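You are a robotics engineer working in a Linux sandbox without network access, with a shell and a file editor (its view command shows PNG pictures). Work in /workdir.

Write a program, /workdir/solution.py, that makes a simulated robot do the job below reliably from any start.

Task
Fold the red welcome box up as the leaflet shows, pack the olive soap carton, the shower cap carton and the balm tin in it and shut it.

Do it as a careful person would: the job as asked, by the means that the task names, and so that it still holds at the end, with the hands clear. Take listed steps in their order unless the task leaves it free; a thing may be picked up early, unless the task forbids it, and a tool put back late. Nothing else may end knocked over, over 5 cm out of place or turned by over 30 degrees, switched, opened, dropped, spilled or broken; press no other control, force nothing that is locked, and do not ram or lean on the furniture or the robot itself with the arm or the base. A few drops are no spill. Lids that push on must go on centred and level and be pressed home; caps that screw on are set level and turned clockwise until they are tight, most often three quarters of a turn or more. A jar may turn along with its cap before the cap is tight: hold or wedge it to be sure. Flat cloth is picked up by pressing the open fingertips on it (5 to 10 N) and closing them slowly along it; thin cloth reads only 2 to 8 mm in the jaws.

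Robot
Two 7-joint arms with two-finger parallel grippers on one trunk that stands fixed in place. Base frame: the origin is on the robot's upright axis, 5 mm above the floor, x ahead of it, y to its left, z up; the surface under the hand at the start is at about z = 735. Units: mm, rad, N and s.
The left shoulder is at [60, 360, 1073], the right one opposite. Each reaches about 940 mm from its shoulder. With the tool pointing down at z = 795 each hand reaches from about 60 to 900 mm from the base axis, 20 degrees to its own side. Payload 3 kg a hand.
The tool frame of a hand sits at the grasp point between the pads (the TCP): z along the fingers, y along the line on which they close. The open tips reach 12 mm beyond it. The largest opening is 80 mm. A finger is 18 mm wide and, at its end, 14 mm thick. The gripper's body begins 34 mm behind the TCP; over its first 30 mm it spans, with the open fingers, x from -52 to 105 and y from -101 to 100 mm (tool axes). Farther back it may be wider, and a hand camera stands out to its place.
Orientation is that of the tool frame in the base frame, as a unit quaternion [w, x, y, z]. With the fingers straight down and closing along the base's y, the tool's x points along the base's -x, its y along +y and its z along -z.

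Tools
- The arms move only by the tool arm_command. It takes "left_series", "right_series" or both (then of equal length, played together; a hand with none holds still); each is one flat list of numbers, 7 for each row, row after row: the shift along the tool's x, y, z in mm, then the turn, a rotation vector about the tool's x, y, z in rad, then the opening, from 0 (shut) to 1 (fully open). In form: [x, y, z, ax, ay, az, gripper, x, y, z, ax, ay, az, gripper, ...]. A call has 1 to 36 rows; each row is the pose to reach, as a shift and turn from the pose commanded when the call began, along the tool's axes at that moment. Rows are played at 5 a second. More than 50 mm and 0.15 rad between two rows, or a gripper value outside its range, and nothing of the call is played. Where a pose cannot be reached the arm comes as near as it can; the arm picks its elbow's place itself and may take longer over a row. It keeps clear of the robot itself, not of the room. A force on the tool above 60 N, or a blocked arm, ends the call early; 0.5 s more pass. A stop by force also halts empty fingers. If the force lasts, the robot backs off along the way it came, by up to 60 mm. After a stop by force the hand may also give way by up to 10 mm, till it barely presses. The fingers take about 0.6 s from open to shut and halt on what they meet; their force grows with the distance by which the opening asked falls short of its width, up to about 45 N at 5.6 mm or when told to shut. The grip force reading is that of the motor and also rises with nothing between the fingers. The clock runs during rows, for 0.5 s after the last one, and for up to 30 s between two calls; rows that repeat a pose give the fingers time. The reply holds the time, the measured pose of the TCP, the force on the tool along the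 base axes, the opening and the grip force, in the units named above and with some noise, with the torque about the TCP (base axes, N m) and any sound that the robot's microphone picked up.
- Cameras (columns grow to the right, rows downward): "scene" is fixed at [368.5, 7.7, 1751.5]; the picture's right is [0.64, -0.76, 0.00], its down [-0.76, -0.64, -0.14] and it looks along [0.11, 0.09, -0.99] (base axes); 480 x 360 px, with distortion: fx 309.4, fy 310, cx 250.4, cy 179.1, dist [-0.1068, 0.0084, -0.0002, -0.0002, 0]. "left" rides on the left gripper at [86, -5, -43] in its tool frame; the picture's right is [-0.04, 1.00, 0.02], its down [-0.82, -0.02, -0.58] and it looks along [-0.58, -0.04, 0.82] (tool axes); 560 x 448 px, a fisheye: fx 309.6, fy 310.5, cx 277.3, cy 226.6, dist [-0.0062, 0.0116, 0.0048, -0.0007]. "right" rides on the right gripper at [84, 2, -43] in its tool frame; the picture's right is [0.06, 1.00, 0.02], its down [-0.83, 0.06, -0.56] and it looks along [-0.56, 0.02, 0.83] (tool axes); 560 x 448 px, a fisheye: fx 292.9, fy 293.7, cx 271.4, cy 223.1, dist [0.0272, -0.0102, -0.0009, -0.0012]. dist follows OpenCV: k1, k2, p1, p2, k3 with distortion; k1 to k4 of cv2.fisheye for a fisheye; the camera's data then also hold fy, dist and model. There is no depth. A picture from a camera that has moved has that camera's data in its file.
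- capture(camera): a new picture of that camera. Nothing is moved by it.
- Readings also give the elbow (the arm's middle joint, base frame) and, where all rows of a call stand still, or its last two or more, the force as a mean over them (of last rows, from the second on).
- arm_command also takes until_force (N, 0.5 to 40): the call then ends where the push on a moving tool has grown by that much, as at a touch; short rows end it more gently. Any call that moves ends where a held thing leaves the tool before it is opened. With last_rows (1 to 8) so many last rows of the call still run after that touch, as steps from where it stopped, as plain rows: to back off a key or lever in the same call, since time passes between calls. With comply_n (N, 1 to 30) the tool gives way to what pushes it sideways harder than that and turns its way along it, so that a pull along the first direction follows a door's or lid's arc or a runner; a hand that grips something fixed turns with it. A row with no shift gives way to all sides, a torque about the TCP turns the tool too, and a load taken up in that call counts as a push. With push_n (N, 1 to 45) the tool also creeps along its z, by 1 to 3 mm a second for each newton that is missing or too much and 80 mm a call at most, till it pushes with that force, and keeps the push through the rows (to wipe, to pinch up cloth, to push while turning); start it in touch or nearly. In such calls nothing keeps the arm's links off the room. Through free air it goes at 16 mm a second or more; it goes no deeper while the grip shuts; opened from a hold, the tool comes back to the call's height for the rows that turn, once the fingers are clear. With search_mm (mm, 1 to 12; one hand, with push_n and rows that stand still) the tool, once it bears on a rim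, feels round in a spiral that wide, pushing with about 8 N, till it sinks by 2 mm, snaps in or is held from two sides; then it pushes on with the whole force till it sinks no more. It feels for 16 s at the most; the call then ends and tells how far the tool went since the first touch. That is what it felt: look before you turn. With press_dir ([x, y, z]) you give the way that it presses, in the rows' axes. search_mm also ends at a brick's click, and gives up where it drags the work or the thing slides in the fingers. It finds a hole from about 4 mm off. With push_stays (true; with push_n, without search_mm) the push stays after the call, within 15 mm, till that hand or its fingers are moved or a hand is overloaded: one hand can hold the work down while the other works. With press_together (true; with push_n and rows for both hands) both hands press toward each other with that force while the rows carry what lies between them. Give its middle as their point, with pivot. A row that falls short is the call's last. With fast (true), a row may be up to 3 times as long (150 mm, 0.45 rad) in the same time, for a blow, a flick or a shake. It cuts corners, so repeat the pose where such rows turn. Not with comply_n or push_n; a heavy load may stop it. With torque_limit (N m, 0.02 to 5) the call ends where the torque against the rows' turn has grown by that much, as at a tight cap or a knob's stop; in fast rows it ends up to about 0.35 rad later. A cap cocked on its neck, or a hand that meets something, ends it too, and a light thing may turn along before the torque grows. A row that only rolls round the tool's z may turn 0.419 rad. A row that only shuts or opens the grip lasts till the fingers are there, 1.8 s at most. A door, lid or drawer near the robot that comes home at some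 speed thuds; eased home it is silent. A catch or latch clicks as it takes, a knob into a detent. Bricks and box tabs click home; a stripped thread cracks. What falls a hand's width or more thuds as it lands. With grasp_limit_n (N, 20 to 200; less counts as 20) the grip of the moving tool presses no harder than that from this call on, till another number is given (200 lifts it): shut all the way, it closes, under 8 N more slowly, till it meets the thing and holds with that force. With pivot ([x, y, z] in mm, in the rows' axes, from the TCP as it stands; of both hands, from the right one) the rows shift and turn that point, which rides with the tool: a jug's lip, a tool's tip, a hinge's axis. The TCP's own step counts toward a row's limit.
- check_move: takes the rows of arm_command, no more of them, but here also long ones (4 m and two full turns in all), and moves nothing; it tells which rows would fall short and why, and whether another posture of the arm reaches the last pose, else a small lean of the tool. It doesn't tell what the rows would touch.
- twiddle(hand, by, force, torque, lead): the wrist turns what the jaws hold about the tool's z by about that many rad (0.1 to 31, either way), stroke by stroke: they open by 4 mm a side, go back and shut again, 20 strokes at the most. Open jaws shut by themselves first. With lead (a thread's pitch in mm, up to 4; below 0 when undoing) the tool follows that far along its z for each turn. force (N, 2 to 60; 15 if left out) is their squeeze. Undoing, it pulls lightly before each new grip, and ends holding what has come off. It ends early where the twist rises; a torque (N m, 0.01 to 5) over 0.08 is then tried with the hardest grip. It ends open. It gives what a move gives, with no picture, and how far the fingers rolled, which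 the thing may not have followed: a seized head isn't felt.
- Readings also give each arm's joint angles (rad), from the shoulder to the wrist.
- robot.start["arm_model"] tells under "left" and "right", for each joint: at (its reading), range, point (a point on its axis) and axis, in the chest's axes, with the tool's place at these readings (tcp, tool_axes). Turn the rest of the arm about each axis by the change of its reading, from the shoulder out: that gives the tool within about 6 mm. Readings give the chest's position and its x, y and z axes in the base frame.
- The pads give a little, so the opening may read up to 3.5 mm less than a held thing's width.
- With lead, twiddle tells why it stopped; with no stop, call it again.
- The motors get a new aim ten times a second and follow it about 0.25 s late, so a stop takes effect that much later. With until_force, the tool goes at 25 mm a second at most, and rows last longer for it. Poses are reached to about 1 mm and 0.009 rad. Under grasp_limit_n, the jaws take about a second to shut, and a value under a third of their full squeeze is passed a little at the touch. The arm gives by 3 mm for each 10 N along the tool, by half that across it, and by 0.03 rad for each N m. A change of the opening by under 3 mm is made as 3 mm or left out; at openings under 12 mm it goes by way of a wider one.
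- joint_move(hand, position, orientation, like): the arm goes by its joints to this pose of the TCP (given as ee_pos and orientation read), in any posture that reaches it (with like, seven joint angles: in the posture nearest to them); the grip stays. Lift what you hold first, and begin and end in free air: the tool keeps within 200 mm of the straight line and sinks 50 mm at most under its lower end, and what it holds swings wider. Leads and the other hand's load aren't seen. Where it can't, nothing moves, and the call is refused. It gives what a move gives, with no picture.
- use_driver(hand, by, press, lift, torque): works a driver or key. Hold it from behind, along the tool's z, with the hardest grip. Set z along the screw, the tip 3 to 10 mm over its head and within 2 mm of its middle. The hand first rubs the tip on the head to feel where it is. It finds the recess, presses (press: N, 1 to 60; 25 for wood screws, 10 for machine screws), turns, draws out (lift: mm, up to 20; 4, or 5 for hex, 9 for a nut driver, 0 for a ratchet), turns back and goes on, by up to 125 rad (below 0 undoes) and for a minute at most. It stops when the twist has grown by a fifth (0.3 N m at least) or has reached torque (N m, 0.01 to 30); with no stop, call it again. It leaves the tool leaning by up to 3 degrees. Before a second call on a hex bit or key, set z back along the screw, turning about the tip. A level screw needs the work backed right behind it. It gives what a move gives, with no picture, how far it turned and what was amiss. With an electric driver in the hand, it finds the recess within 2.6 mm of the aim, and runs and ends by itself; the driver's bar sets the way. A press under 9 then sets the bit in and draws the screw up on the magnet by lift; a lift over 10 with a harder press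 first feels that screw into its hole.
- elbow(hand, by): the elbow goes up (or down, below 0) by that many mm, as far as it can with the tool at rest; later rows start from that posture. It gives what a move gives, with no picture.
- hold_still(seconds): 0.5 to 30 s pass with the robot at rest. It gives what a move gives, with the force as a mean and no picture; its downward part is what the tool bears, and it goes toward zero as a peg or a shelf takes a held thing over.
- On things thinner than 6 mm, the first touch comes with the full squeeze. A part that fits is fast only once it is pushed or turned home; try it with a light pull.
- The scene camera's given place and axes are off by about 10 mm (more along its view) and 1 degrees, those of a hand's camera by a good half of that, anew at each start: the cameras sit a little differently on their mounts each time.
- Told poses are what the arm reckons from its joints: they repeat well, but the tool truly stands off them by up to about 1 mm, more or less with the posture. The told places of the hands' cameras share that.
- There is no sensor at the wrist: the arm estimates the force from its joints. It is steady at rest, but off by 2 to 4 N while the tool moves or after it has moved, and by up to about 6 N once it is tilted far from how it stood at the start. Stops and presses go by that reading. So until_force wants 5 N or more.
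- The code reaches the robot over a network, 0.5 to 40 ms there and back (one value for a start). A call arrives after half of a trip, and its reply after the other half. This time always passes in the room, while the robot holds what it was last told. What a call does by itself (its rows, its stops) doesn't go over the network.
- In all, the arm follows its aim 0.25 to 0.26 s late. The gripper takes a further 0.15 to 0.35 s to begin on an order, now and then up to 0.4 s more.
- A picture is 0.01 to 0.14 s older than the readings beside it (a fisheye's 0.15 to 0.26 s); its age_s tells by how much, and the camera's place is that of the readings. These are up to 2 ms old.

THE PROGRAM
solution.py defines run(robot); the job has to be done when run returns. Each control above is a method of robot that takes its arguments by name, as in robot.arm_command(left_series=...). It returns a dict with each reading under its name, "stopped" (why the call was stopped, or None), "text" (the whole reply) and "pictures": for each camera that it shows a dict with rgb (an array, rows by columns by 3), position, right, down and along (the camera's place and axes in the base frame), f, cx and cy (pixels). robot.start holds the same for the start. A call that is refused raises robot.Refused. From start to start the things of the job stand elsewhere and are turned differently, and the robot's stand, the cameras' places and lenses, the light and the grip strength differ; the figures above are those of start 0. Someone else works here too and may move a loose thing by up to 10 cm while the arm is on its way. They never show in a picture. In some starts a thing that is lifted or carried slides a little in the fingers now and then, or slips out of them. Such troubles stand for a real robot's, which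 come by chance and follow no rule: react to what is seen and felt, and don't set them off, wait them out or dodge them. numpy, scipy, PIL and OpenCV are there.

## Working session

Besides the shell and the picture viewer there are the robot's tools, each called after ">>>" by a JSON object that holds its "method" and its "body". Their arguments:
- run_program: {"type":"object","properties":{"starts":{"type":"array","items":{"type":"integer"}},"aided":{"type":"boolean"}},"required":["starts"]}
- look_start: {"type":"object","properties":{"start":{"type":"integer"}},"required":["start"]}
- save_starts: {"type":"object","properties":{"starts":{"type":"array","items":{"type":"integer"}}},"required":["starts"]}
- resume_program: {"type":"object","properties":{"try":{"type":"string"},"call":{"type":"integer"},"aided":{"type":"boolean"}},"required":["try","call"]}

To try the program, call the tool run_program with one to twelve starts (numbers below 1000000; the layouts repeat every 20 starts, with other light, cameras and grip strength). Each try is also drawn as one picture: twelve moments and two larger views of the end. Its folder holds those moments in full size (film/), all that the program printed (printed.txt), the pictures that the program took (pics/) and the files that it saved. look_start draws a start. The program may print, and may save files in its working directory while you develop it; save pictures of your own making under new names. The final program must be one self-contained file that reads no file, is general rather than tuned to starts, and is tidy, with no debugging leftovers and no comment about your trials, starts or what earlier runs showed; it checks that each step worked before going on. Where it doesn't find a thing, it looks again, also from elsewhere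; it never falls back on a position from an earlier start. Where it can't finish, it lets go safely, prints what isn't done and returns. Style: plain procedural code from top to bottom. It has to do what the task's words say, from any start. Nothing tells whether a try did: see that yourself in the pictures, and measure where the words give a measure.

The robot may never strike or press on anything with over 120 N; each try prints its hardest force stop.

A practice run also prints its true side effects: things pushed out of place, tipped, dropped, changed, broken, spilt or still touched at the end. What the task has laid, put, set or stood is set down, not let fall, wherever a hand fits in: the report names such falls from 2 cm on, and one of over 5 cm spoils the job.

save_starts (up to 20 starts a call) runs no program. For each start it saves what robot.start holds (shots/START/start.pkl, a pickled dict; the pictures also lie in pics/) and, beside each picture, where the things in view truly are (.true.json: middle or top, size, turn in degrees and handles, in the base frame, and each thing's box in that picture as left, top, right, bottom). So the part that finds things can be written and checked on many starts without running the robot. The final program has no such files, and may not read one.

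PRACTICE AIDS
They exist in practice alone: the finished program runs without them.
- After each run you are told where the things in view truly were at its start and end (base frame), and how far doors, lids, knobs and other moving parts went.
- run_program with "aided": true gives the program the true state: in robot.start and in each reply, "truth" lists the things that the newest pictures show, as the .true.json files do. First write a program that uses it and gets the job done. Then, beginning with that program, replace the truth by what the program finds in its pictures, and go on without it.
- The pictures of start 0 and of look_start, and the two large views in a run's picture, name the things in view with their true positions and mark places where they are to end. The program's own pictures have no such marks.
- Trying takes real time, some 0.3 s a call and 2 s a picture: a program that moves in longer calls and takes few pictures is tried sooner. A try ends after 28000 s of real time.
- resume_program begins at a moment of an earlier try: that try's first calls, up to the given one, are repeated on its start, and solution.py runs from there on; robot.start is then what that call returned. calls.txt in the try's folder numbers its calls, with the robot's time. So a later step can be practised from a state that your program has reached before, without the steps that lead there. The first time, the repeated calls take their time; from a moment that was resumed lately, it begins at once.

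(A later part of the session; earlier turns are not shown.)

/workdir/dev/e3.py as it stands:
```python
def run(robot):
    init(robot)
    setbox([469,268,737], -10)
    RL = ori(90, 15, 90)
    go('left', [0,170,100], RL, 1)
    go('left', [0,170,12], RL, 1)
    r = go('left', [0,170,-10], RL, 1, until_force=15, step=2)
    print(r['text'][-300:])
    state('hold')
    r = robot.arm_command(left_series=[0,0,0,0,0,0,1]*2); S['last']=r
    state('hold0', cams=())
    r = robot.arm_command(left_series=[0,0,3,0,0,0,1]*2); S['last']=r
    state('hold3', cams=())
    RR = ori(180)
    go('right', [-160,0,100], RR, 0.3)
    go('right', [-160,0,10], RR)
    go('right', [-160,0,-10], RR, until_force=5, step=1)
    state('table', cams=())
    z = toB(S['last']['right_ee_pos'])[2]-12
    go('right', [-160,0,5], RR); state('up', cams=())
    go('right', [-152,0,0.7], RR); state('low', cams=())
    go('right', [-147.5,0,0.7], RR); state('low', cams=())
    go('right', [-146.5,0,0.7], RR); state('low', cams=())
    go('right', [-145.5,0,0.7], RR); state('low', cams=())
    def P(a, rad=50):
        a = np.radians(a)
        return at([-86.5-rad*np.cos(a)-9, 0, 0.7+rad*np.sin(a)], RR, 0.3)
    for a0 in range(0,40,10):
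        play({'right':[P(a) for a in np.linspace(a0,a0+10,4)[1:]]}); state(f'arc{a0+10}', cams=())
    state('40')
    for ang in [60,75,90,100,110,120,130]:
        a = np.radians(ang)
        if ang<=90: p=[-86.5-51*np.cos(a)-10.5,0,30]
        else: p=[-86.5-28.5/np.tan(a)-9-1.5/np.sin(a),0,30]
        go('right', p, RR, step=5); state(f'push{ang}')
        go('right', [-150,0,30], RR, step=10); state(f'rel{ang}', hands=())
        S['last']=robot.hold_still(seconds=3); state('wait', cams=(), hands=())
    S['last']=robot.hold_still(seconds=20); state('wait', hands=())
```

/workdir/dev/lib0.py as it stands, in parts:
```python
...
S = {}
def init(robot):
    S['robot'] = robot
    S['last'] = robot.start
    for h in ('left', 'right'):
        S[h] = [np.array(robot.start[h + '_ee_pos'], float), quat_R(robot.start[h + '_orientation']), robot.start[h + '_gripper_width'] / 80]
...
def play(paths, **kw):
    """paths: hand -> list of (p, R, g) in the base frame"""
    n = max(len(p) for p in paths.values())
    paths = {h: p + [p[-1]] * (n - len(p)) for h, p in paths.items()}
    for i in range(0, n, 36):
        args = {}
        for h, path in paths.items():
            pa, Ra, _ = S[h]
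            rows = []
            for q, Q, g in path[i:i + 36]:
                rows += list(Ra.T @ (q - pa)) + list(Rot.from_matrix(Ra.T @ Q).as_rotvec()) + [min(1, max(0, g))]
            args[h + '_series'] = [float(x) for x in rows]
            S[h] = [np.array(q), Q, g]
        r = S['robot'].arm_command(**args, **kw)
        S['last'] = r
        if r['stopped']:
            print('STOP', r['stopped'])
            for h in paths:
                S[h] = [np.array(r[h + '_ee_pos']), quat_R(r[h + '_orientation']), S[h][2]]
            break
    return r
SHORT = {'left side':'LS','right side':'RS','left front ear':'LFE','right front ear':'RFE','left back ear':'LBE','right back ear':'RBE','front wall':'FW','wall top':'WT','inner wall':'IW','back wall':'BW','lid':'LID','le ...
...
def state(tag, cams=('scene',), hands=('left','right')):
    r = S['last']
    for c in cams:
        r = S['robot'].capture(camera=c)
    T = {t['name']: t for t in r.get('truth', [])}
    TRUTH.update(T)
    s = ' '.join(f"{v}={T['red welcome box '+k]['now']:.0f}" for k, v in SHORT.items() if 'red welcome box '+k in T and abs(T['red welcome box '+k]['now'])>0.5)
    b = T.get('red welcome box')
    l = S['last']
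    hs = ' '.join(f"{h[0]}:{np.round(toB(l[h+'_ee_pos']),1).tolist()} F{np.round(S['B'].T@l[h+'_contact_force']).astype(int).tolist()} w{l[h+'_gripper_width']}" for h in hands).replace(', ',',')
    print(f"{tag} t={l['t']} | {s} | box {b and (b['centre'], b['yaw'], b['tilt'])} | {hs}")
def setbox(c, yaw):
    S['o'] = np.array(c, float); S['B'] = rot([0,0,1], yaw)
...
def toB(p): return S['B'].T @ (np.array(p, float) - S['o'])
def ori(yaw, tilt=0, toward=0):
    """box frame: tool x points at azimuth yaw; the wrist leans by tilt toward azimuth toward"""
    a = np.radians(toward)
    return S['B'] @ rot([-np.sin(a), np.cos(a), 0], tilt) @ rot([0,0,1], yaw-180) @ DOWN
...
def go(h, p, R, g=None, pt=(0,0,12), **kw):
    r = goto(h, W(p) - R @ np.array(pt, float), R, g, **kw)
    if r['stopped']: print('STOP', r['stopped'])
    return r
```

>>> {"method": "run_program", "body": {"starts": [1], "aided": true}}

```text
start 1: the program ran to its end; ended at 100 s after 56 calls; force stops 0; side effects: welcome box lid is still touched; picture: runs/005_start1/film.png
truly, at the start (base frame, mm): red welcome box middle [469.0, 268.0, 738.0], turned -10.0 degrees; olive soap carton middle [461.0, -18.0, 751.0], turned -38.0 degrees; red welcome box inside top [469.0, 270.0, 740.0], turned -10.0 degrees; shower cap carton middle [384.0, -62.0, 750.0], turned -19.0 degrees; balm tin middle [541.0, -16.0, 749.0], turned -73.0 degrees; toiletries tray middle [468.0, -37.0, 743.0], turned -66.0 degrees; red welcome box right back ear middle [595.0, 339.0, 738.0], turned to 0.0 degrees (shut 90.0, open 0.0); red welcome box right lid wing middle [600.0, 430.0, 738.0], turned to 0.0 degrees (shut 90.0, open 0.0); red welcome box back wall middle [485.0, 359.0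, 738.0], turned to -0.0 degrees (shut 90.0, open 0.0); red welcome box lid middle [500.0, 445.0, 738.0], turned to -0.0 degrees (shut 90.0, open 0.0); red welcome box right side middle [580.0, 249.0, 738.0], turned to -0.0 degrees (shut 90.0, open 0.0); red welcome box inner wall middle [444.0, 121.0, 738.0], turned to -0.0 degrees (shut 90.0, open 0.0); red welcome box lid flap middle [514.0, 526.0, 738.0], turned to 0.0 degrees (shut 90.0, open 0.0); box leaflet middle [766.0, 214.0, 870.0], turned -98.0 degrees; red welcome box wall top middle [448.0, 149.0, 738.0], turned to -0.0 degrees (shut 90.0, open 0.0); red welcome box left lid wing middle [401.0, 465.0, 738.0], turned to 0.0 degrees (shut 90.0, open 0.0)
truly, at the end (base frame, mm): red welcome box middle [471.0, 268.0, 738.0], turned -10.0 degrees; olive soap carton middle [461.0, -18.0, 751.0], turned -38.0 degrees; red welcome box inside top [471.0, 270.0, 740.0], turned -10.0 degrees; shower cap carton middle [384.0, -62.0, 750.0], turned -19.0 degrees; balm tin middle [541.0, -16.0, 749.0], turned -73.0 degrees; red welcome box lid middle [501.0, 445.0, 738.0], turned to 0.0 degrees (shut 90.0, open 0.0); red welcome box left side middle [360.0, 287.0, 739.0], turned to 0.3 degrees (shut 90.0, open 0.0); red welcome box back wall middle [486.0, 359.0, 738.0], turned to -0.0 degrees (shut 90.0, open 0.0); red welcome box lid flap middle [514.0, 526.0, 738.0], turned to 0.0 degrees (shut 90.0, open 0.0); red welcome box left lid wing middle [402.0, 464.0, 738.0], turned to 0.0 degrees (shut 90.0, open 0.0); red welcome box right lid wing middle [601.0, 431.0, 738.0], turned to 0.0 degrees (shut 90.0, open 0.0); red welcome box left back ear middle [376.0, 377.0, 739.0], turned to -0.0 degrees (shut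 90.0, open 0.0); red welcome box left front ear middle [345.0, 195.0, 739.0], turned to -0.0 degrees (shut 90.0, open 0.0); red welcome box right back ear middle [596.0, 339.0, 738.0], turned to -0.0 degrees (shut 90.0, open 0.0); red welcome box front wall middle [455.0, 177.0, 738.0], turned to 0.0 degrees (shut 90.0, open 0.0); red welcome box wall top middle [450.0, 148.0, 738.0], turned to -0.0 degrees (shut 90.0, open 0.0)
truly, parts that move: red welcome box right back ear turns from 90 (shut) to 0 (open) degrees: 0 at the start, 0 to 0 on the way, -0 at the end; red welcome box right lid wing turns from 90 (shut) to 0 (open) degrees: 0 at the start, 0 to 0 on the way, 0 at the end; red welcome box back wall turns from 90 (shut) to 0 (open) degrees: -0 at the start, -0 to -0 on the way, -0 at the end; red welcome box lid turns from 90 (shut) to 0 (open) degrees: -0 at the start, -0 to -0 on the way, 0 at the end; red welcome box right side turns from 90 (shut) to 0 (open) degrees: -0 at the start, -0 to -0 on the way, 0 at the end; red welcome box inner wall turns from 90 (shut) to 0 (open) degrees: -0 at the start, -0 to -0 on the way, -0 at the end; red welcome box lid flap turns from 90 (shut) to 0 (open) degrees: 0 at the start, 0 to 0 on the way, 0 at the end; red welcome box wall top turns from 90 (shut) to 0 (open) degrees: -0 at the start, -0 to -0 on the way, -0 at the end
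,-1] w80.0 r:[-145.9,-0.4,12.8] F[-2,-1,1] w24.1
arc10 t=20.3 |  | box ([470.0, 268.0, 738.0], -10.0, 0) | l:[0.1,173.2,16.7] F[0,1,-1] w80.0 r:[-145.1,-0.2,21.0] F[-1,0,0] w24.1
arc20 t=21.4 |  | box ([470.0, 268.0, 738.0], -10.0, 0) | l:[0.1,173.2,16.7] F[-1,0,-1] w80.0 r:[-142.3,-0.2,30.0] F[-2,0,1] w24.1
arc30 t=22.6 |  | box ([470.0, 268.0, 738.0], -10.0, 0) | l:[0.1,173.2,16.7] F[-1,0,-1] w80.0 r:[-138.7,-0.3,37.8] F[-1,0,0] w24.1
arc40 t=23.7 |  | box ([470.0, 268.0, 738.0], -10.0, 0) | l:[0.1,173.2,16.7] F[-1,0,-1] w80.0 r:[-133.3,-0.1,44.5] F[-1,0,0] w24.1
40 t=23.7 |  | box ([470.0, 268.0, 738.0], -10.0, 0) | l:[0.1,173.2,16.7] F[-1,0,-1] w80.0 r:[-133.3,-0.1,44.5] F[-1,0,0] w24.1
push60 t=24.8 |  | box ([470.0, 268.0, 738.0], -10.0, 0) | l:[0.1,173.2,16.7] F[-1,1,-1] w80.0 r:[-122.5,0.0,41.9] F[-1,0,1] w24.1
rel60 t=26.0 |  | box ([470.0, 268.0, 738.0], -10.0, 0) | 
wait t=29.6 |  | box ([470.0, 268.0, 738.0], -10.0, 0) | 
push75 t=31.7 |  | box ([470.0, 268.0, 738.0], -10.0, 0) | l:[0.1,173.2,16.7] F[-1,0,-1] w80.0 r:[-109.6,-0.1,41.5] F[0,0,2] w24.1
rel75 t=33.0 |  | box ([470.0, 268.0, 738.0], -10.0, 0) | 
wait t=36.6 |  | box ([470.0, 268.0, 738.0], -10.0, 0) | 
push90 t=39.3 |  | box ([470.0, 268.0, 738.0], -10.0, 0) | l:[0.1,173.2,16.7] F[-1,0,-1] w80.0 r:[-96.6,-0.3,41.3] F[1,1,0] w24.1
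rel90 t=41.1 |  | box ([471.0, 268.0, 738.0], -10.0, 0) | 
wait t=44.6 |  | box ([471.0, 268.0, 738.0], -10.0, 0) | 
push100 t=47.5 |  | box ([471.0, 268.0, 738.0], -10.0, 0) | l:[0.1,173.2,16.7] F[-1,0,0] w80.0 r:[-91.6,-0.3,41.1] F[-1,0,-1] w24.1
rel100 t=49.3 |  | box ([471.0, 268.0, 738.0], -10.0, 0) | 
wait t=52.9 |  | box ([471.0, 268.0, 738.0], -10.0, 0) | 
push110 t=56.0 |  | box ([471.0, 268.0, 738.0], -10.0, 0) | l:[0.1,173.2,16.7] F[-1,0,0] w80.0 r:[-86.2,-0.4,41.9] F[-1,1,1] w24.1
rel110 t=58.0 |  | box ([471.0, 268.0, 738.0], -10.0, 0) | 
wait t=61.5 |  | box ([471.0, 268.0, 738.0], -10.0, 0) | 
push120 t=64.8 |  | box ([471.0, 268.0, 738.0], -10.0, 0) | l:[0.1,173.2,16.7] F[-1,0,0] w80.0 r:[-80.6,-0.2,41.6] F[-1,-2,0] w24.1
rel120 t=66.8 |  | box ([471.0, 268.0, 738.0], -10.0, 0) | 
wait t=70.4 |  | box ([471.0, 268.0, 738.0], -10.0, 0) | 
push130 t=74.1 |  | box ([471.0, 268.0, 738.0], -10.0, 0) | l:[0.1,173.2,16.7] F[-1,0,0] w80.0 r:[-72.8,-0.4,41.8] F[-1,0,0] w24.1
rel130 t=76.2 |  | box ([471.0, 268.0, 738.0], -10.0, 0) | 
wait t=79.8 |  | box ([471.0, 268.0, 738.0], -10.0, 0) | 
wait t=100.3 |  | box ([471.0, 268.0, 738.0], -10.0, 0) |
```

```bash
cd /workdir; cat $(ls -d runs/* | tail -1)/printed.txt | head -32
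```

```text
STOP stopped in row 7 (left hand): the force on the tool changed by as much as was asked; the commanded pose now lies on the row's line, as far along as the tool got
the tool's z of: [2.269, -4.887]
chest position: [-0.1, 0.0, 1073.1]
chest axes: [[1.0, 0.0, 0.0001], [0.0, 1.0, 0.0], [-0.0001, 0.0, 1.0]]
stopped in row 7 (left hand): the force on the tool changed by as much as was asked; the commanded pose now lies on the row's line, as far along as the tool got
hold t=6.5 |  | box ([469.0, 268.0, 738.0], -10.0, 0) | l:[-0.2,173.4,16.6] F[-2,0,1] w80.0 r:[68.9,-320.0,234.1] F[0,-1,1] w80.0
hold0 t=7.5 |  | box ([469.0, 268.0, 738.0], -10.0, 0) | l:[-0.2,173.4,16.7] F[-2,0,0] w80.0 r:[69.0,-320.0,234.0] F[0,-1,2] w80.0
hold3 t=8.4 |  | box ([469.0, 268.0, 738.0], -10.0, 0) | l:[-0.2,173.3,16.5] F[-5,0,7] w80.0 r:[68.8,-320.1,234.1] F[0,-1,1] w80.0
STOP stopped in row 13 (right hand): the force on the tool changed by as much as was asked; the commanded pose now lies on the row's line, as far along as the tool got
table t=15.6 |  | box ([470.0, 268.0, 738.0], -10.0, 0) | l:[0.0,173.1,16.7] F[-1,1,-1] w80.0 r:[-159.5,0.3,12.2] F[0,0,2] w24.1
up t=16.3 |  | box ([470.0, 268.0, 738.0], -10.0, 0) | l:[0.1,173.3,16.7] F[-1,0,-1] w80.0 r:[-159.8,0.0,16.6] F[-1,-2,1] w24.1
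low t=17.0 |  | box ([470.0, 268.0, 738.0], -10.0, 0) | l:[0.1,173.3,16.7] F[-1,0,0] w80.0 r:[-152.0,0.3,13.2] F[-2,-1,-1] w24.1
low t=17.7 |  | box ([470.0, 268.0, 738.0], -10.0, 0) | l:[0.1,173.3,16.7] F[-1,1,-1] w80.0 r:[-147.0,-0.0,13.0] F[-1,0,1] w24.1
low t=18.4 |  | box ([470.0, 268.0, 738.0], -10.0, 0) | l:[0.1,173.3,16.7] F[-1,0,-1] w80.0 r:[-146.3,0.4,13.1] F[-2,0,1] w24.1
low t=19.2 |  | box ([470.0, 268.0, 738.0], -10.0, 0) | l:[0.1,173.3,16.7] F[-1,0,-1] w80.0 r:[-145.9,-0.4,12.8] F[-2,-1,1] w24.1
arc10 t=20.3 |  | box ([470.0, 268.0, 738.0], -10.0, 0) | l:[0.1,173.2,16.7] F[0,1,-1] w80.0 r:[-145.1,-0.2,21.0] F[-1,0,0] w24.1
arc20 t=21.4 |  | box ([470.0, 268.0, 738.0], -10.0, 0) | l:[0.1,173.2,16.7] F[-1,0,-1] w80.0 r:[-142.3,-0.2,30.0] F[-2,0,1] w24.1
arc30 t=22.6 |  | box ([470.0, 268.0, 738.0], -10.0, 0) | l:[0.1,173.2,16.7] F[-1,0,-1] w80.0 r:[-138.7,-0.3,37.8] F[-1,0,0] w24.1
arc40 t=23.7 |  | box ([470.0, 268.0, 738.0], -10.0, 0) | l:[0.1,173.2,16.7] F[-1,0,-1] w80.0 r:[-133.3,-0.1,44.5] F[-1,0,0] w24.1
40 t=23.7 |  | box ([470.0, 268.0, 738.0], -10.0, 0) | l:[0.1,173.2,16.7] F[-1,0,-1] w80.0 r:[-133.3,-0.1,44.5] F[-1,0,0] w24.1
push60 t=24.8 |  | box ([470.0, 268.0, 738.0], -10.0, 0) | l:[0.1,173.2,16.7] F[-1,1,-1] w80.0 r:[-122.5,0.0,41.9] F[-1,0,1] w24.1
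rel60 t=26.0 |  | box ([470.0, 268.0, 738.0], -10.0, 0) | 
wait t=29.6 |  | box ([470.0, 268.0, 738.0], -10.0, 0) | 
push75 t=31.7 |  | box ([470.0, 268.0, 738.0], -10.0, 0) | l:[0.1,173.2,16.7] F[-1,0,-1] w80.0 r:[-109.6,-0.1,41.5] F[0,0,2] w24.1
rel75 t=33.0 |  | box ([470.0, 268.0, 738.0], -10.0, 0) | 
wait t=36.6 |  | box ([470.0, 268.0, 738.0], -10.0, 0) | 
push90 t=39.3 |  | box ([470.0, 268.0, 738.0], -10.0, 0) | l:[0.1,173.2,16.7] F[-1,0,-1] w80.0 r:[-96.6,-0.3,41.3] F[1,1,0] w24.1
rel90 t=41.1 |  | box ([471.0, 268.0, 738.0], -10.0, 0) | 
wait t=44.6 |  | box ([471.0, 268.0, 738.0], -10.0, 0) | 
push100 t=47.5 |  | box ([471.0, 268.0, 738.0], -10.0, 0) | l:[0.1,173.2,16.7] F[-1,0,0] w80.0 r:[-91.6,-0.3,41.1] F[-1,0,-1] w24.1
rel100 t=49.3 |  | box ([471.0, 268.0, 738.0], -10.0, 0) | 
wait t=52.9 |  | box ([471.0, 268.0, 738.0], -10.0, 0) | 
```

```bash
cd /workdir; python3 - <<'EOF'
s=open('dev/e3.py').read()
a=s.index("    print(r['text'][-300:])");b=s.index("    RR = ori(180)")
s=s[:a]+"""    r = robot.arm_command(left_series=[0,0,0,0,0,0,1]*8, push_n=20, push_stays=True, press_dir=[float(x) for x in RL.T@[0,0,-1]]); S['last']=r
    print(r['text'][r['text'].index('chest axes'):][60:])
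    state('hold')
"""+s[b:]
s=s.replace("S['last']=robot.hold_still(seconds=3); state('wait', cams=(), hands=())","pass").replace(", cams=())",", cams=(), hands=('right',))").replace("state(f'push{ang}')","state(f'push{ang}', hands=('right',))")
open('dev/e3.py','w').write(s)
EOF
cat dev/lib0.py dev/e3.py > solution.py
```

```text
(no output)
```

>>> {"method": "run_program", "body": {"starts": [1], "aided": true}}

```text
start 1: the program ran to its end; ended at 76 s after 48 calls; force stops 0; side effects: welcome box lid is still touched; picture: runs/006_start1/film.png
truly, at the start (base frame, mm): red welcome box middle [469.0, 268.0, 738.0], turned -10.0 degrees; olive soap carton middle [461.0, -18.0, 751.0], turned -38.0 degrees; red welcome box inside top [469.0, 270.0, 740.0], turned -10.0 degrees; shower cap carton middle [384.0, -62.0, 750.0], turned -19.0 degrees; balm tin middle [541.0, -16.0, 749.0], turned -73.0 degrees; toiletries tray middle [468.0, -37.0, 743.0], turned -66.0 degrees; red welcome box right back ear middle [595.0, 339.0, 738.0], turned to 0.0 degrees (shut 90.0, open 0.0); red welcome box right lid wing middle [600.0, 430.0, 738.0], turned to 0.0 degrees (shut 90.0, open 0.0); red welcome box back wall middle [485.0, 359.0, 738.0], turned to -0.0 degrees (shut 90.0, open 0.0); red welcome box lid middle [500.0, 445.0, 738.0], turned to -0.0 degrees (shut 90.0, open 0.0); red welcome box right side middle [580.0, 249.0, 738.0], turned to -0.0 degrees (shut 90.0, open 0.0); red welcome box inner wall middle [444.0, 121.0, 738.0], turned to -0.0 degrees (shut 90.0, open 0.0); red welcome box lid flap middle [514.0, 526.0, 738.0], turned to 0.0 degrees (shut 90.0, open 0.0); box leaflet middle [766.0, 214.0, 870.0], turned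 -98.0 degrees; red welcome box wall top middle [448.0, 149.0, 738.0], turned to -0.0 degrees (shut 90.0, open 0.0); red welcome box left lid wing middle [401.0, 465.0, 738.0], turned to 0.0 degrees (shut 90.0, open 0.0)
truly, at the end (base frame, mm): red welcome box middle [469.0, 268.0, 738.0], turned -10.0 degrees; olive soap carton middle [461.0, -18.0, 751.0], turned -38.0 degrees; red welcome box inside top [470.0, 270.0, 740.0], turned -10.0 degrees; shower cap carton middle [384.0, -62.0, 750.0], turned -19.0 degrees; balm tin middle [541.0, -16.0, 749.0], turned -73.0 degrees; red welcome box lid middle [500.0, 445.0, 738.0], turned to 0.0 degrees (shut 90.0, open 0.0); red welcome box left side middle [359.0, 287.0, 739.0], turned to 1.3 degrees (shut 90.0, open 0.0); red welcome box back wall middle [485.0, 359.0, 738.0], turned to -0.0 degrees (shut 90.0, open 0.0); red welcome box lid flap middle [514.0, 526.0, 738.0], turned to 0.0 degrees (shut 90.0, open 0.0); red welcome box right lid wing middle [600.0, 430.0, 738.0], turned to 0.0 degrees (shut 90.0, open 0.0); red welcome box left lid wing middle [401.0, 465.0, 738.0], turned to 0.0 degrees (shut 90.0, open 0.0); red welcome box left back ear middle [375.0, 378.0, 739.0], turned to -0.0 degrees (shut 90.0, open 0.0); red welcome box left front ear middle [343.0, 196.0, 739.0], turned to -0.0 degrees (shut 90.0, open 0.0); red welcome box right back ear middle [595.0, 339.0, 738.0], turned to 0.0 degrees (shut 90.0, open 0.0); red welcome box front wall middle [454.0, 177.0, 738.0], turned to -0.0 degrees (shut 90.0, open 0.0); red welcome box wall top middle [449.0, 149.0, 738.0], turned to 0.0 degrees (shut 90.0, open 0.0)
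truly, parts that move: red welcome box right back ear turns from 90 (shut) to 0 (open) degrees: 0 at the start, 0 to 0 on the way, 0 at the end; red welcome box right lid wing turns from 90 (shut) to 0 (open) degrees: 0 at the start, 0 to 0 on the way, 0 at the end; red welcome box back wall turns from 90 (shut) to 0 (open) degrees: -0 at the start, -0 to -0 on the way, -0 at the end; red welcome box lid turns from 90 (shut) to 0 (open) degrees: -0 at the start, -0 to -0 on the way, 0 at the end; red welcome box right side turns from 90 (shut) to 0 (open) degrees: -0 at the start, -0 to -0 on the way, -0 at the end; red welcome box inner wall turns from 90 (shut) to 0 (open) degrees: -0 at the start, -0 to -0 on the way, -0 at the end; red welcome box lid flap turns from 90 (shut) to 0 (open) degrees: 0 at the start, 0 to 0 on the way, 0 at the end; red welcome box wall top turns from 90 (shut) to 0 (open) degrees: -0 at the start, -0 to -0 on the way, 0 at the end
.0 r:[68.6,-320.1,234.2] F[0,-1,1] w80.0
STOP stopped in row 12 (right hand): the force on the tool changed by as much as was asked; the commanded pose now lies on the row's line, as far along as the tool got
table t=15.4 |  | box ([469.0, 268.0, 738.0], -10.0, 0) | r:[-159.4,0.2,12.2] F[0,0,4] w24.1
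up t=16.1 |  | box ([469.0, 268.0, 738.0], -10.0, 0) | r:[-160.5,0.1,16.9] F[-2,-1,1] w24.1
low t=16.9 |  | box ([469.0, 268.0, 738.0], -10.0, 0) | r:[-152.8,0.2,12.8] F[-1,0,1] w24.1
low t=17.6 |  | box ([469.0, 268.0, 738.0], -10.0, 0) | r:[-147.5,-0.3,12.9] F[-2,-1,0] w24.1
low t=18.3 |  | box ([469.0, 268.0, 738.0], -10.0, 0) | r:[-147.3,0.1,12.5] F[0,-1,0] w24.1
low t=19.0 |  | box ([469.0, 268.0, 738.0], -10.0, 0) | r:[-146.3,0.2,12.9] F[-3,0,0] w24.1
arc10 t=20.2 | LS=1 | box ([469.0, 268.0, 738.0], -10.0, 0) | r:[-144.6,0.4,21.4] F[-2,-1,0] w24.1
arc20 t=21.3 | LS=1 | box ([469.0, 268.0, 738.0], -10.0, 0) | r:[-143.2,0.2,29.9] F[0,-1,0] w24.1
arc30 t=22.6 | LS=1 | box ([469.0, 268.0, 738.0], -10.0, 0) | r:[-138.9,0.1,37.5] F[0,0,-1] w24.1
arc40 t=23.7 | LS=1 | box ([469.0, 268.0, 738.0], -10.0, 0) | r:[-134.3,-0.3,45.1] F[-1,0,1] w24.1
40 t=23.7 | LS=1 | box ([469.0, 268.0, 738.0], -10.0, 0) | l:[0.4,173.7,16.2] F[-5,-3,20] w80.0 r:[-134.3,-0.3,45.1] F[-1,0,1] w24.1
push60 t=24.8 | LS=1 | box ([469.0, 268.0, 738.0], -10.0, 0) | r:[-122.6,-0.1,42.3] F[-1,1,1] w24.1
rel60 t=26.0 | LS=1 | box ([469.0, 268.0, 738.0], -10.0, 0) | 
push75 t=28.1 | LS=1 | box ([469.0, 268.0, 738.0], -10.0, 0) | r:[-110.1,-0.3,42.0] F[-2,-2,0] w24.1
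rel75 t=29.5 | LS=1 | box ([469.0, 268.0, 738.0], -10.0, 0) | 
push90 t=32.4 | LS=1 | box ([469.0, 268.0, 738.0], -10.0, 0) | r:[-97.3,0.0,41.9] F[-2,-1,1] w24.1
rel90 t=34.2 | LS=1 | box ([469.0, 268.0, 738.0], -10.0, 0) | 
push100 t=37.1 | LS=1 | box ([469.0, 268.0, 738.0], -10.0, 0) | r:[-92.4,-0.1,41.9] F[-3,-1,0] w24.1
rel100 t=38.9 | LS=1 | box ([469.0, 268.0, 738.0], -10.0, 0) | 
push110 t=42.0 | LS=1 | box ([469.0, 268.0, 738.0], -10.0, 0) | r:[-87.0,-0.1,42.2] F[0,1,1] w24.1
rel110 t=44.0 | LS=1 | box ([469.0, 268.0, 738.0], -10.0, 0) | 
push120 t=47.4 | LS=1 | box ([469.0, 268.0, 738.0], -10.0, 0) | r:[-81.1,-0.3,41.4] F[-1,0,-1] w24.1
rel120 t=49.3 | LS=1 | box ([469.0, 268.0, 738.0], -10.0, 0) | 
push130 t=53.1 | LS=1 | box ([469.0, 268.0, 738.0], -10.0, 0) | r:[-73.5,-0.2,41.7] F[-1,-1,0] w24.1
rel130 t=55.2 | LS=1 | box ([469.0, 268.0, 738.0], -10.0, 0) | 
wait t=75.8 | LS=1 | box ([469.0, 268.0, 738.0], -10.0, 0) |
```

```bash
cd /workdir; python3 - <<'EOF'
s=open('dev/e3.py').read()
s=s.replace("[-147.5,0,0.7]","[-146,0,0.7]").replace("[-146.5,0,0.7]","[-145,0,0.7]").replace("[-145.5,0,0.7]","[-143.7,0,0.7]").replace("rad=50","rad=48.2")
open('dev/e3.py','w').write(s)
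s=open('dev/lib0.py').read()
s=s.replace("""box {b and (b['centre'], b['yaw'], b['tilt'])} | {hs}")""","""{b and ' '.join('%g'%x for x in list(np.round(toB(b['centre'])))+[b['yaw'], b['tilt']])} | {hs}")""").replace("print('STOP', r['stopped'])","print('STOP', r['stopped'][:75])")
open('dev/lib0.py','w').write(s)
EOF
cat dev/lib0.py dev/e3.py > solution.py
```

```text
(no output)
```

>>> {"method": "run_program", "body": {"starts": [1], "aided": true}}

```text
start 1: the program ran to its end; ended at 76 s after 48 calls; force stops 0; side effects: welcome box lid is still touched; picture: runs/007_start1/film.png
truly, at the start (base frame, mm): red welcome box middle [469.0, 268.0, 738.0], turned -10.0 degrees; olive soap carton middle [461.0, -18.0, 751.0], turned -38.0 degrees; red welcome box inside top [469.0, 270.0, 740.0], turned -10.0 degrees; shower cap carton middle [384.0, -62.0, 750.0], turned -19.0 degrees; balm tin middle [541.0, -16.0, 749.0], turned -73.0 degrees; toiletries tray middle [468.0, -37.0, 743.0], turned -66.0 degrees; red welcome box right back ear middle [595.0, 339.0, 738.0], turned to 0.0 degrees (shut 90.0, open 0.0); red welcome box right lid wing middle [600.0, 430.0, 738.0], turned to 0.0 degrees (shut 90.0, open 0.0); red welcome box back wall middle [485.0, 359.0, 738.0], turned to -0.0 degrees (shut 90.0, open 0.0); red welcome box lid middle [500.0, 445.0, 738.0], turned to -0.0 degrees (shut 90.0, open 0.0); red welcome box right side middle [580.0, 249.0, 738.0], turned to -0.0 degrees (shut 90.0, open 0.0); red welcome box inner wall middle [444.0, 121.0, 738.0], turned to -0.0 degrees (shut 90.0, open 0.0); red welcome box lid flap middle [514.0, 526.0, 738.0], turned to 0.0 degrees (shut 90.0, open 0.0); box leaflet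 middle [766.0, 214.0, 870.0], turned -98.0 degrees; red welcome box wall top middle [448.0, 149.0, 738.0], turned to -0.0 degrees (shut 90.0, open 0.0); red welcome box left lid wing middle [401.0, 465.0, 738.0], turned to 0.0 degrees (shut 90.0, open 0.0)
truly, at the end (base frame, mm): red welcome box middle [470.0, 268.0, 738.0], turned -10.0 degrees; olive soap carton middle [461.0, -18.0, 751.0], turned -38.0 degrees; red welcome box inside top [470.0, 270.0, 740.0], turned -10.0 degrees; shower cap carton middle [384.0, -62.0, 750.0], turned -19.0 degrees; balm tin middle [541.0, -16.0, 749.0], turned -73.0 degrees; red welcome box lid middle [500.0, 445.0, 738.0], turned to 0.0 degrees (shut 90.0, open 0.0); red welcome box left side middle [359.0, 287.0, 739.0], turned to 1.0 degrees (shut 90.0, open 0.0); red welcome box back wall middle [485.0, 359.0, 738.0], turned to -0.0 degrees (shut 90.0, open 0.0); red welcome box lid flap middle [514.0, 526.0, 738.0], turned to 0.0 degrees (shut 90.0, open 0.0); red welcome box right lid wing middle [600.0, 431.0, 738.0], turned to 0.0 degrees (shut 90.0, open 0.0); red welcome box left lid wing middle [401.0, 465.0, 738.0], turned to 0.0 degrees (shut 90.0, open 0.0); red welcome box left back ear middle [375.0, 377.0, 739.0], turned to 0.0 degrees (shut 90.0, open 0.0); red welcome box left front ear middle [344.0, 196.0, 739.0], turned to -0.0 degrees (shut 90.0, open 0.0); red welcome box right back ear middle [596.0, 340.0, 738.0], turned to 0.0 degrees (shut 90.0, open 0.0); red welcome box front wall middle [454.0, 177.0, 738.0], turned to -0.0 degrees (shut 90.0, open 0.0); red welcome box wall top middle [450.0, 149.0, 738.0], turned to -0.0 degrees (shut 90.0, open 0.0)
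truly, parts that move: red welcome box right back ear turns from 90 (shut) to 0 (open) degrees: 0 at the start, 0 to 0 on the way, 0 at the end; red welcome box right lid wing turns from 90 (shut) to 0 (open) degrees: 0 at the start, 0 to 0 on the way, 0 at the end; red welcome box back wall turns from 90 (shut) to 0 (open) degrees: -0 at the start, -0 to -0 on the way, -0 at the end; red welcome box lid turns from 90 (shut) to 0 (open) degrees: -0 at the start, -0 to -0 on the way, 0 at the end; red welcome box right side turns from 90 (shut) to 0 (open) degrees: -0 at the start, -0 to -0 on the way, -0 at the end; red welcome box inner wall turns from 90 (shut) to 0 (open) degrees: -0 at the start, -0 to -0 on the way, -0 at the end; red welcome box lid flap turns from 90 (shut) to 0 (open) degrees: 0 at the start, 0 to 0 on the way, 0 at the end; red welcome box wall top turns from 90 (shut) to 0 (open) degrees: -0 at the start, -0 to -0 on the way, -0 at the end
STOP stopped in row 7 (left hand): the force on the tool changed by as much as w
4, -0.0003, 1.0]]
hold t=8.6 |  | 0 0 1 -10 0 | l:[0.3,173.7,16.2] F[-5,-2,20] w80.0 r:[68.6,-320.1,234.2] F[0,-1,1] w80.0
STOP stopped in row 12 (right hand): the force on the tool changed by as much as
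table t=15.4 |  | 0 0 1 -10 0 | r:[-159.4,0.2,12.2] F[0,0,4] w24.1
up t=16.1 |  | 0 0 1 -10 0 | r:[-160.5,0.1,16.9] F[-2,-1,1] w24.1
low t=16.9 |  | 0 0 1 -10 0 | r:[-152.8,0.2,12.8] F[-1,0,1] w24.1
low t=17.6 |  | 0 0 1 -10 0 | r:[-146.5,-0.0,12.9] F[-2,-1,0] w24.1
low t=18.3 |  | 0 0 1 -10 0 | r:[-146.2,0.1,12.8] F[-4,0,0] w24.1
low t=19.0 |  | 0 0 1 -10 0 | r:[-146.1,0.1,12.9] F[-5,-1,0] w24.1
arc10 t=20.2 | LS=1 | 1 0 1 -10 0 | r:[-143.7,-0.1,21.0] F[-2,-1,0] w24.1
arc20 t=21.3 | LS=1 | 1 0 1 -10 0 | r:[-141.0,0.0,29.1] F[0,0,0] w24.1
arc30 t=22.4 | LS=1 | 1 0 1 -10 0 | r:[-137.5,-0.4,36.5] F[0,0,0] w24.1
arc40 t=23.5 | LS=1 | 1 0 1 -10 0 | r:[-132.8,-0.3,43.7] F[-1,0,0] w24.1
40 t=23.5 | LS=1 | 1 0 1 -10 0 | l:[0.6,173.8,16.2] F[-5,-3,20] w80.0 r:[-132.8,-0.3,43.7] F[-1,0,0] w24.1
push60 t=24.7 | LS=1 | 1 0 1 -10 0 | r:[-123.4,0.1,42.2] F[0,1,1] w24.1
rel60 t=25.9 | LS=1 | 1 0 1 -10 0 | 
push75 t=28.0 | LS=1 | 1 0 1 -10 0 | r:[-110.1,-0.1,42.4] F[0,0,0] w24.1
rel75 t=29.4 | LS=1 | 1 0 1 -10 0 | 
push90 t=32.1 | LS=1 | 1 0 1 -10 0 | r:[-97.3,0.1,42.7] F[-1,-1,0] w24.1
rel90 t=33.9 | LS=1 | 1 0 1 -10 0 | 
push100 t=36.9 | LS=1 | 1 0 1 -10 0 | r:[-92.2,-0.2,41.9] F[-2,0,1] w24.1
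rel100 t=38.6 | LS=1 | 1 0 1 -10 0 | 
push110 t=41.8 | LS=1 | 1 0 1 -10 0 | r:[-86.7,0.6,42.5] F[0,-1,1] w24.1
rel110 t=43.7 | LS=1 | 1 0 1 -10 0 | 
push120 t=47.1 | LS=1 | 1 0 1 -10 0 | r:[-81.1,-0.1,41.9] F[-1,-1,1] w24.1
rel120 t=49.1 | LS=1 | 1 0 1 -10 0 | 
push130 t=52.8 | LS=1 | 1 0 1 -10 0 | r:[-73.8,-0.2,41.6] F[-2,-1,0] w24.1
rel130 t=55.0 | LS=1 | 1 0 1 -10 0 | 
wait t=75.5 | LS=1 | 1 0 1 -10 0 |
```

```bash
cd /workdir; cat >> dev/lib0.py <<'EOF'
LONG = {v: 'red welcome box ' + k for k, v in SHORT.items()}
def ang(k):
    for t in S['last'].get('truth', []):
        if t['name'] == LONG[k]: return t['now']
    return float('nan')
def force(h): return S['B'].T @ S['last'][h + '_contact_force']
def hold(h, p, R, g, n):
    p = np.array(p, float)
    go(h, p + [0,0,90], R, g); go(h, p + [0,0,9], R, g)
    go(h, p + [0,0,-10], R, g, until_force=6, step=2)
    S['last'] = S['robot'].arm_command(**{h+'_series':[0,0,0,0,0,0,g]*8}, push_n=n, push_stays=True, press_dir=[float(x) for x in R.T@[0,0,-1]])
EOF
cat > dev/e4.py <<'EOF'
def run(robot):
    init(robot)
    setbox([469,268,737], -10)
    hold('left', [0,170,3], ori(90, 5, 90), 1, 35)
    state('hold')
    go('right', [-160,0,100], ori(180), 1)
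    tests = [('pad', ori(90, 4, 180), 1, (0,40,12)), ('side', ori(180), 0.3, (-9,0,12)), ('sidetilt', ori(180,5,180), 0.3, (-9,0,12))]
    for name, R, g, pt in tests:
      if name=='pad' and (S['B'].T@R@np.array(pt))[0]>0: pt=(0,-40,12)
      for inter in (2, 4):
        v = -20
        z0 = {'pad':1.5,'side':0.5,'sidetilt':1.9}[name]
        if name=='pad': R = ori(270,4,180); pt=(0,40,12) if (S['B'].T@R@np.array((0,40,12)))[0]<0 else (0,-40,12)
        go('right', [-145,v,40], R, g, pt)
        go('right', [-145,v,z0], R, g, pt, step=10)
        go('right', [-137.7+inter,v,z0], R, g, pt, step=2)
        out = [f'{name} {inter}: F{force("right").round(1)}']
        for dz in (1,2,3,4,6,9,12,15):
            rad = 51.2-inter
            go('right', [-86.5-np.sqrt(rad**2-dz**2),v,z0+dz], R, g, pt, step=1)
            F = force('right')
            out.append(f'{dz}:{ang("LS"):.1f}({F[0]:.0f},{F[2]:.0f})')
        go('right', [-145,v,z0+15], R, g, pt)
        print(' '.join(out), 'rel', ang('LS'))
        state('after', hands=())
        if ang('LS') > 0.5:
            go('right', [-145,v,40], R, g, pt); go('right', [-120,v,40], R, g, pt); go('right', [-120,v,z0+1.5], R, g, pt, step=5); go('right', [-120,v,40], R, g, pt)
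            print('flattened', ang('LS'))
        go('right', [-145,v,40], R, g, pt)
EOF
cat dev/lib0.py dev/e4.py > solution.py
```

```text
(no output)
```

>>> {"method": "run_program", "body": {"starts": [1], "aided": true}}

```text
start 1: the program ran to its end; ended at 124 s after 110 calls; force stops 0; side effects: welcome box lid is still touched; picture: runs/008_start1/film.png
truly, at the start (base frame, mm): red welcome box middle [469.0, 268.0, 738.0], turned -10.0 degrees; olive soap carton middle [461.0, -18.0, 751.0], turned -38.0 degrees; red welcome box inside top [469.0, 270.0, 740.0], turned -10.0 degrees; shower cap carton middle [384.0, -62.0, 750.0], turned -19.0 degrees; balm tin middle [541.0, -16.0, 749.0], turned -73.0 degrees; toiletries tray middle [468.0, -37.0, 743.0], turned -66.0 degrees; red welcome box right back ear middle [595.0, 339.0, 738.0], turned to 0.0 degrees (shut 90.0, open 0.0); red welcome box right lid wing middle [600.0, 430.0, 738.0], turned to 0.0 degrees (shut 90.0, open 0.0); red welcome box back wall middle [485.0, 359.0, 738.0], turned to -0.0 degrees (shut 90.0, open 0.0); red welcome box lid middle [500.0, 445.0, 738.0], turned to -0.0 degrees (shut 90.0, open 0.0); red welcome box right side middle [580.0, 249.0, 738.0], turned to -0.0 degrees (shut 90.0, open 0.0); red welcome box inner wall middle [444.0, 121.0, 738.0], turned to -0.0 degrees (shut 90.0, open 0.0); red welcome box lid flap middle [514.0, 526.0, 738.0], turned to 0.0 degrees (shut 90.0, open 0.0); box leaflet middle [766.0, 214.0, 870.0], turned -98.0 degrees; red welcome box wall top middle [448.0, 149.0, 738.0], turned to -0.0 degrees (shut 90.0, open 0.0); red welcome box left lid wing middle [401.0, 465.0, 738.0], turned to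 0.0 degrees (shut 90.0, open 0.0)
truly, at the end (base frame, mm): red welcome box middle [472.0, 268.0, 738.0], turned -9.0 degrees; olive soap carton middle [461.0, -18.0, 751.0], turned -38.0 degrees; red welcome box inside top [472.0, 270.0, 740.0], turned -9.0 degrees; shower cap carton middle [384.0, -62.0, 750.0], turned -19.0 degrees; balm tin middle [541.0, -16.0, 749.0], turned -73.0 degrees; red welcome box lid middle [501.0, 445.0, 738.0], turned to 0.0 degrees (shut 90.0, open 0.0); red welcome box left side middle [361.0, 287.0, 738.0], turned to -0.0 degrees (shut 90.0, open 0.0); red welcome box back wall middle [487.0, 359.0, 738.0], turned to -0.0 degrees (shut 90.0, open 0.0); red welcome box lid flap middle [515.0, 526.0, 738.0], turned to 0.1 degrees (shut 90.0, open 0.0); red welcome box left front ear middle [346.0, 195.0, 738.0], turned to 0.0 degrees (shut 90.0, open 0.0); red welcome box right lid wing middle [601.0, 432.0, 738.0], turned to 0.1 degrees (shut 90.0, open 0.0); red welcome box left lid wing middle [402.0, 464.0, 738.0], turned to 0.1 degrees (shut 90.0, open 0.0); red welcome box left back ear middle [377.0, 377.0, 738.0], turned to 0.0 degrees (shut 90.0, open 0.0); red welcome box right back ear middle [598.0, 340.0, 739.0], turned to 0.3 degrees (shut 90.0, open 0.0); red welcome box front wall middle [457.0, 177.0, 738.0], turned to 0.0 degrees (shut 90.0, open 0.0); red welcome box wall top middle [452.0, 149.0, 738.0], turned to 0.0 degrees (shut 90.0, open 0.0)
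truly, parts that move: red welcome box right back ear turns from 90 (shut) to 0 (open) degrees: 0 at the start, 0 to 0.3 on the way, 0.3 at the end; red welcome box right lid wing turns from 90 (shut) to 0 (open) degrees: 0 at the start, 0 to 0.1 on the way, 0.1 at the end; red welcome box back wall turns from 90 (shut) to 0 (open) degrees: -0 at the start, -0 to -0 on the way, -0 at the end; red welcome box lid turns from 90 (shut) to 0 (open) degrees: -0 at the start, -0 to 3.2 on the way, 0 at the end; red welcome box right side turns from 90 (shut) to 0 (open) degrees: -0 at the start, -0 to -0 on the way, -0 at the end; red welcome box inner wall turns from 90 (shut) to 0 (open) degrees: -0 at the start, -0 to -0 on the way, -0 at the end; red welcome box lid flap turns from 90 (shut) to 0 (open) degrees: 0 at the start, 0 to 0.1 on the way, 0.1 at the end; red welcome box wall top turns from 90 (shut) to 0 (open) degrees: -0 at the start, -0 to -0 on the way, 0 at the end
STOP stopped in row 7 (left hand): the force on the tool changed by as much as w
hold t=8.5 |  | 0 0 1 -10 0 | l:[-0.5,170.7,15.2] F[-10,-4,34] w80.0 r:[68.5,-320.5,234.4] F[-1,-1,0] w80.0
pad 2: F[-5.8 -1.2  0.7] 1:1.2(-5,0) 2:1.3(-4,0) 3:1.5(-4,0) 4:1.6(-3,0) 6:1.3(-1,0) 9:1.3(-0,2) 12:1.3(-0,-1) 15:1.3(-1,0) rel 1.3
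after t=28.2 | LS=1 | 1 0 1 -10 0 | 
flattened -0.0
pad 4: F[-7.1 -1.1  0.3] 1:0.1(-7,0) 2:1.3(-3,-1) 3:1.4(-3,-2) 4:1.6(-5,-1) 6:1.9(-5,-0) 9:1.2(-1,-0) 12:1.2(-0,2) 15:1.2(-0,1) rel 1.2
after t=46.8 | LS=1 | 2 0 1 -9 0 | 
flattened -0.0
side 2: F[-1.9 -1.7  1.3] 1:0.1(-2,0) 2:1.0(-1,0) 3:1.0(-2,0) 4:1.0(-2,-0) 6:1.0(-1,1) 9:1.0(-1,-1) 12:1.0(-1,-2) 15:1.0(-2,0) rel 1.0
after t=67.6 | LS=1 | 3 1 1 -9 0 | 
flattened -0.0
side 4: F[-5.1 -0.3  0.9] 1:0.9(-6,-0) 2:1.6(-6,-0) 3:1.9(-4,0) 4:1.9(-3,-0) 6:2.2(-4,1) 9:3.2(-6,-0) 12:4.0(-7,-1) 15:0.7(-2,0) rel 0.7
after t=86.4 | LS=1 | 3 1 1 -9 0 | 
flattened -0.0
sidetilt 2: F[-0.8 -0.6  1.2] 1:0.0(1,0) 2:0.0(-1,-0) 3:0.0(-0,-1) 4:0.0(-1,-2) 6:0.0(-2,0) 9:0.0(0,1) 12:0.0(1,-0) 15:0.0(1,1) rel 0.0
after t=105.0 |  | 3 1 1 -9 0 | 
sidetilt 4: F[-4.9 -0.3  1.6] 1:0.0(-5,-0) 2:0.8(-5,-0) 3:1.3(-4,0) 4:1.2(-0,2) 6:1.2(0,0) 9:1.2(-3,0) 12:1.2(-1,0) 15:1.2(-2,1) rel 1.2
after t=119.2 | LS=1 | 3 1 1 -9 0 | 
flattened -0.0
```

```bash
cd /workdir; cat > dev/e5.py <<'EOF'
def run(robot):
    init(robot)
    setbox([469,268,737], -10)
    go('left', [0,100,200], ori(90), 1)
    hold('left', [50,0,3], ori(0, 5, 0), 1, 25)
    state('hold')
    R, g, pt = ori(180), 0.3, (-9,0,12)
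    inter=3.5; z0=0.5; v=0
    go('right', [-160,-200,100], R, g)
    go('right', [-160,0,100], R, g)
    go('right', [-145,v,z0+8], R, g, pt)
    go('right', [-145,v,z0], R, g, pt, step=10)
    go('right', [-137.7+inter,v,z0], R, g, pt, step=2)
    out = [f'F{force("right").round(1)}']
    for dz in (2,4,6,9,12,15,20,25,30):
        rad = 51.2-inter
        go('right', [-86.5-np.sqrt(rad**2-dz**2),v,z0+dz], R, g, pt, step=2)
        F = force('right')
        out.append(f'{dz}:{ang("LS"):.1f}({F[0]:.0f},{F[2]:.0f})')
    print(' '.join(out))
    for an in [45,60,75,90,100,110,120,130]:
        a = np.radians(an)
        z = 20
        if an<=90: p=[-86.5-51*np.cos(a)-1.5*np.sin(a),0,z]
        else: p=[-86.5-(z-1.5)/np.tan(a)-1.5/np.sin(a),0,z]
        go('right', p, R, g, pt, step=5); a1=ang('LS'); F=force('right'); robot.capture(camera='scene')
        go('right', [-140,0,z], R, g, pt, step=10); a2=ang('LS')
        S['last']=robot.hold_still(seconds=4)
        print(an, a1, F.round(1), a2, ang('LS'))
    S['last']=robot.hold_still(seconds=20); state('wait', hands=())
EOF
cat dev/lib0.py dev/e5.py > solution.py
```

```text
(no output)
```

>>> {"method": "run_program", "body": {"starts": [1], "aided": true}}

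```text
start 1: the program ran to its end; ended at 121 s after 54 calls; force stops 0; side effects: welcome box is still touched; picture: runs/009_start1/film.png
truly, at the start (base frame, mm): red welcome box middle [469.0, 268.0, 738.0], turned -10.0 degrees; olive soap carton middle [461.0, -18.0, 751.0], turned -38.0 degrees; red welcome box inside top [469.0, 270.0, 740.0], turned -10.0 degrees; shower cap carton middle [384.0, -62.0, 750.0], turned -19.0 degrees; balm tin middle [541.0, -16.0, 749.0], turned -73.0 degrees; toiletries tray middle [468.0, -37.0, 743.0], turned -66.0 degrees; red welcome box right back ear middle [595.0, 339.0, 738.0], turned to 0.0 degrees (shut 90.0, open 0.0); red welcome box right lid wing middle [600.0, 430.0, 738.0], turned to 0.0 degrees (shut 90.0, open 0.0); red welcome box back wall middle [485.0, 359.0, 738.0], turned to -0.0 degrees (shut 90.0, open 0.0); red welcome box lid middle [500.0, 445.0, 738.0], turned to -0.0 degrees (shut 90.0, open 0.0); red welcome box right side middle [580.0, 249.0, 738.0], turned to -0.0 degrees (shut 90.0, open 0.0); red welcome box inner wall middle [444.0, 121.0, 738.0], turned to -0.0 degrees (shut 90.0, open 0.0); red welcome box lid flap middle [514.0, 526.0, 738.0], turned to 0.0 degrees (shut 90.0, open 0.0); box leaflet middle [766.0, 214.0, 870.0], turned -98.0 degrees; red welcome box wall top middle [448.0, 149.0, 738.0], turned to -0.0 degrees (shut 90.0, open 0.0); red welcome box left lid wing middle [401.0, 465.0, 738.0], turned to 0.0 degrees (shut 90.0, open 0.0)
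truly, at the end (base frame, mm): red welcome box middle [473.0, 267.0, 738.0], turned -10.0 degrees; olive soap carton middle [461.0, -18.0, 751.0], turned -38.0 degrees; red welcome box inside top [473.0, 269.0, 740.0], turned -10.0 degrees; shower cap carton middle [384.0, -62.0, 750.0], turned -19.0 degrees; balm tin middle [541.0, -16.0, 749.0], turned -73.0 degrees; red welcome box right side middle [583.0, 248.0, 738.0], turned to 0.0 degrees (shut 90.0, open 0.0); red welcome box left side middle [362.0, 286.0, 739.0], turned to 1.0 degrees (shut 90.0, open 0.0); red welcome box back wall middle [489.0, 358.0, 738.0], turned to 0.0 degrees (shut 90.0, open 0.0); red welcome box front wall middle [457.0, 176.0, 738.0], turned to -0.0 degrees (shut 90.0, open 0.0); red welcome box right back ear middle [599.0, 338.0, 738.0], turned to 0.0 degrees (shut 90.0, open 0.0); red welcome box right front ear middle [567.0, 157.0, 738.0], turned to -0.0 degrees (shut 90.0, open 0.0); red welcome box left back ear middle [378.0, 377.0, 739.0], turned to 0.0 degrees (shut 90.0, open 0.0); red welcome box left front ear middle [347.0, 195.0, 739.0], turned to -0.0 degrees (shut 90.0, open 0.0); red welcome box wall top middle [452.0, 148.0, 738.0], turned to -0.0 degrees (shut 90.0, open 0.0); red welcome box inner wall middle [447.0, 120.0, 738.0], turned to -0.0 degrees (shut 90.0, open 0.0); red welcome box lid middle [503.0, 444.0, 738.0], turned to -0.0 degrees (shut 90.0, open 0.0)
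truly, parts that move: red welcome box right back ear turns from 90 (shut) to 0 (open) degrees: 0 at the start, 0 to 0 on the way, 0 at the end; red welcome box right lid wing turns from 90 (shut) to 0 (open) degrees: 0 at the start, 0 to 0 on the way, 0 at the end; red welcome box back wall turns from 90 (shut) to 0 (open) degrees: -0 at the start, -0 to -0 on the way, 0 at the end; red welcome box lid turns from 90 (shut) to 0 (open) degrees: -0 at the start, -0 to -0 on the way, -0 at the end; red welcome box right side turns from 90 (shut) to 0 (open) degrees: -0 at the start, -0 to -0 on the way, 0 at the end; red welcome box inner wall turns from 90 (shut) to 0 (open) degrees: -0 at the start, -0 to -0 on the way, -0 at the end; red welcome box lid flap turns from 90 (shut) to 0 (open) degrees: 0 at the start, 0 to 0 on the way, 0 at the end; red welcome box wall top turns from 90 (shut) to 0 (open) degrees: -0 at the start, -0 to -0 on the way, -0 at the end
STOP stopped in row 7 (left hand): the force on the tool changed by as much as w
hold t=11.6 |  | 0 0 1 -10 0 | l:[51.3,0.1,15.3] F[-11,2,27] w80.0 r:[68.5,-320.3,234.3] F[-1,1,1] w80.0
F[-6.6 -0.6  2.7] 2:1.1(-4,-1) 4:3.4(-4,-0) 6:3.9(-6,-0) 9:1.0(-0,2) 12:1.0(-0,0) 15:1.0(-1,-0) 20:1.0(-2,1) 25:1.0(-1,-1) 30:1.0(0,0)
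45 1.0 [-0.8 -0.3 -1.8] 1.0 1.0
60 1.0 [ 2.1 -1.8  0.4] 1.0 1.0
75 1.0 [-0.7 -0.8  1.5] 1.0 1.0
90 1.0 [-0.8 -1.4  1. ] 1.0 1.0
100 1.0 [-1.5 -0.6 -0.5] 1.0 1.0
110 1.0 [-1.2 -0.5  0.3] 1.0 1.0
120 1.0 [-0.3 -1.5 -0.2] 1.0 1.0
130 1.0 [-0.6 -0.3 -0.4] 1.0 1.0
wait t=120.5 | LS=1 | 4 -0 1 -10 0 |
```

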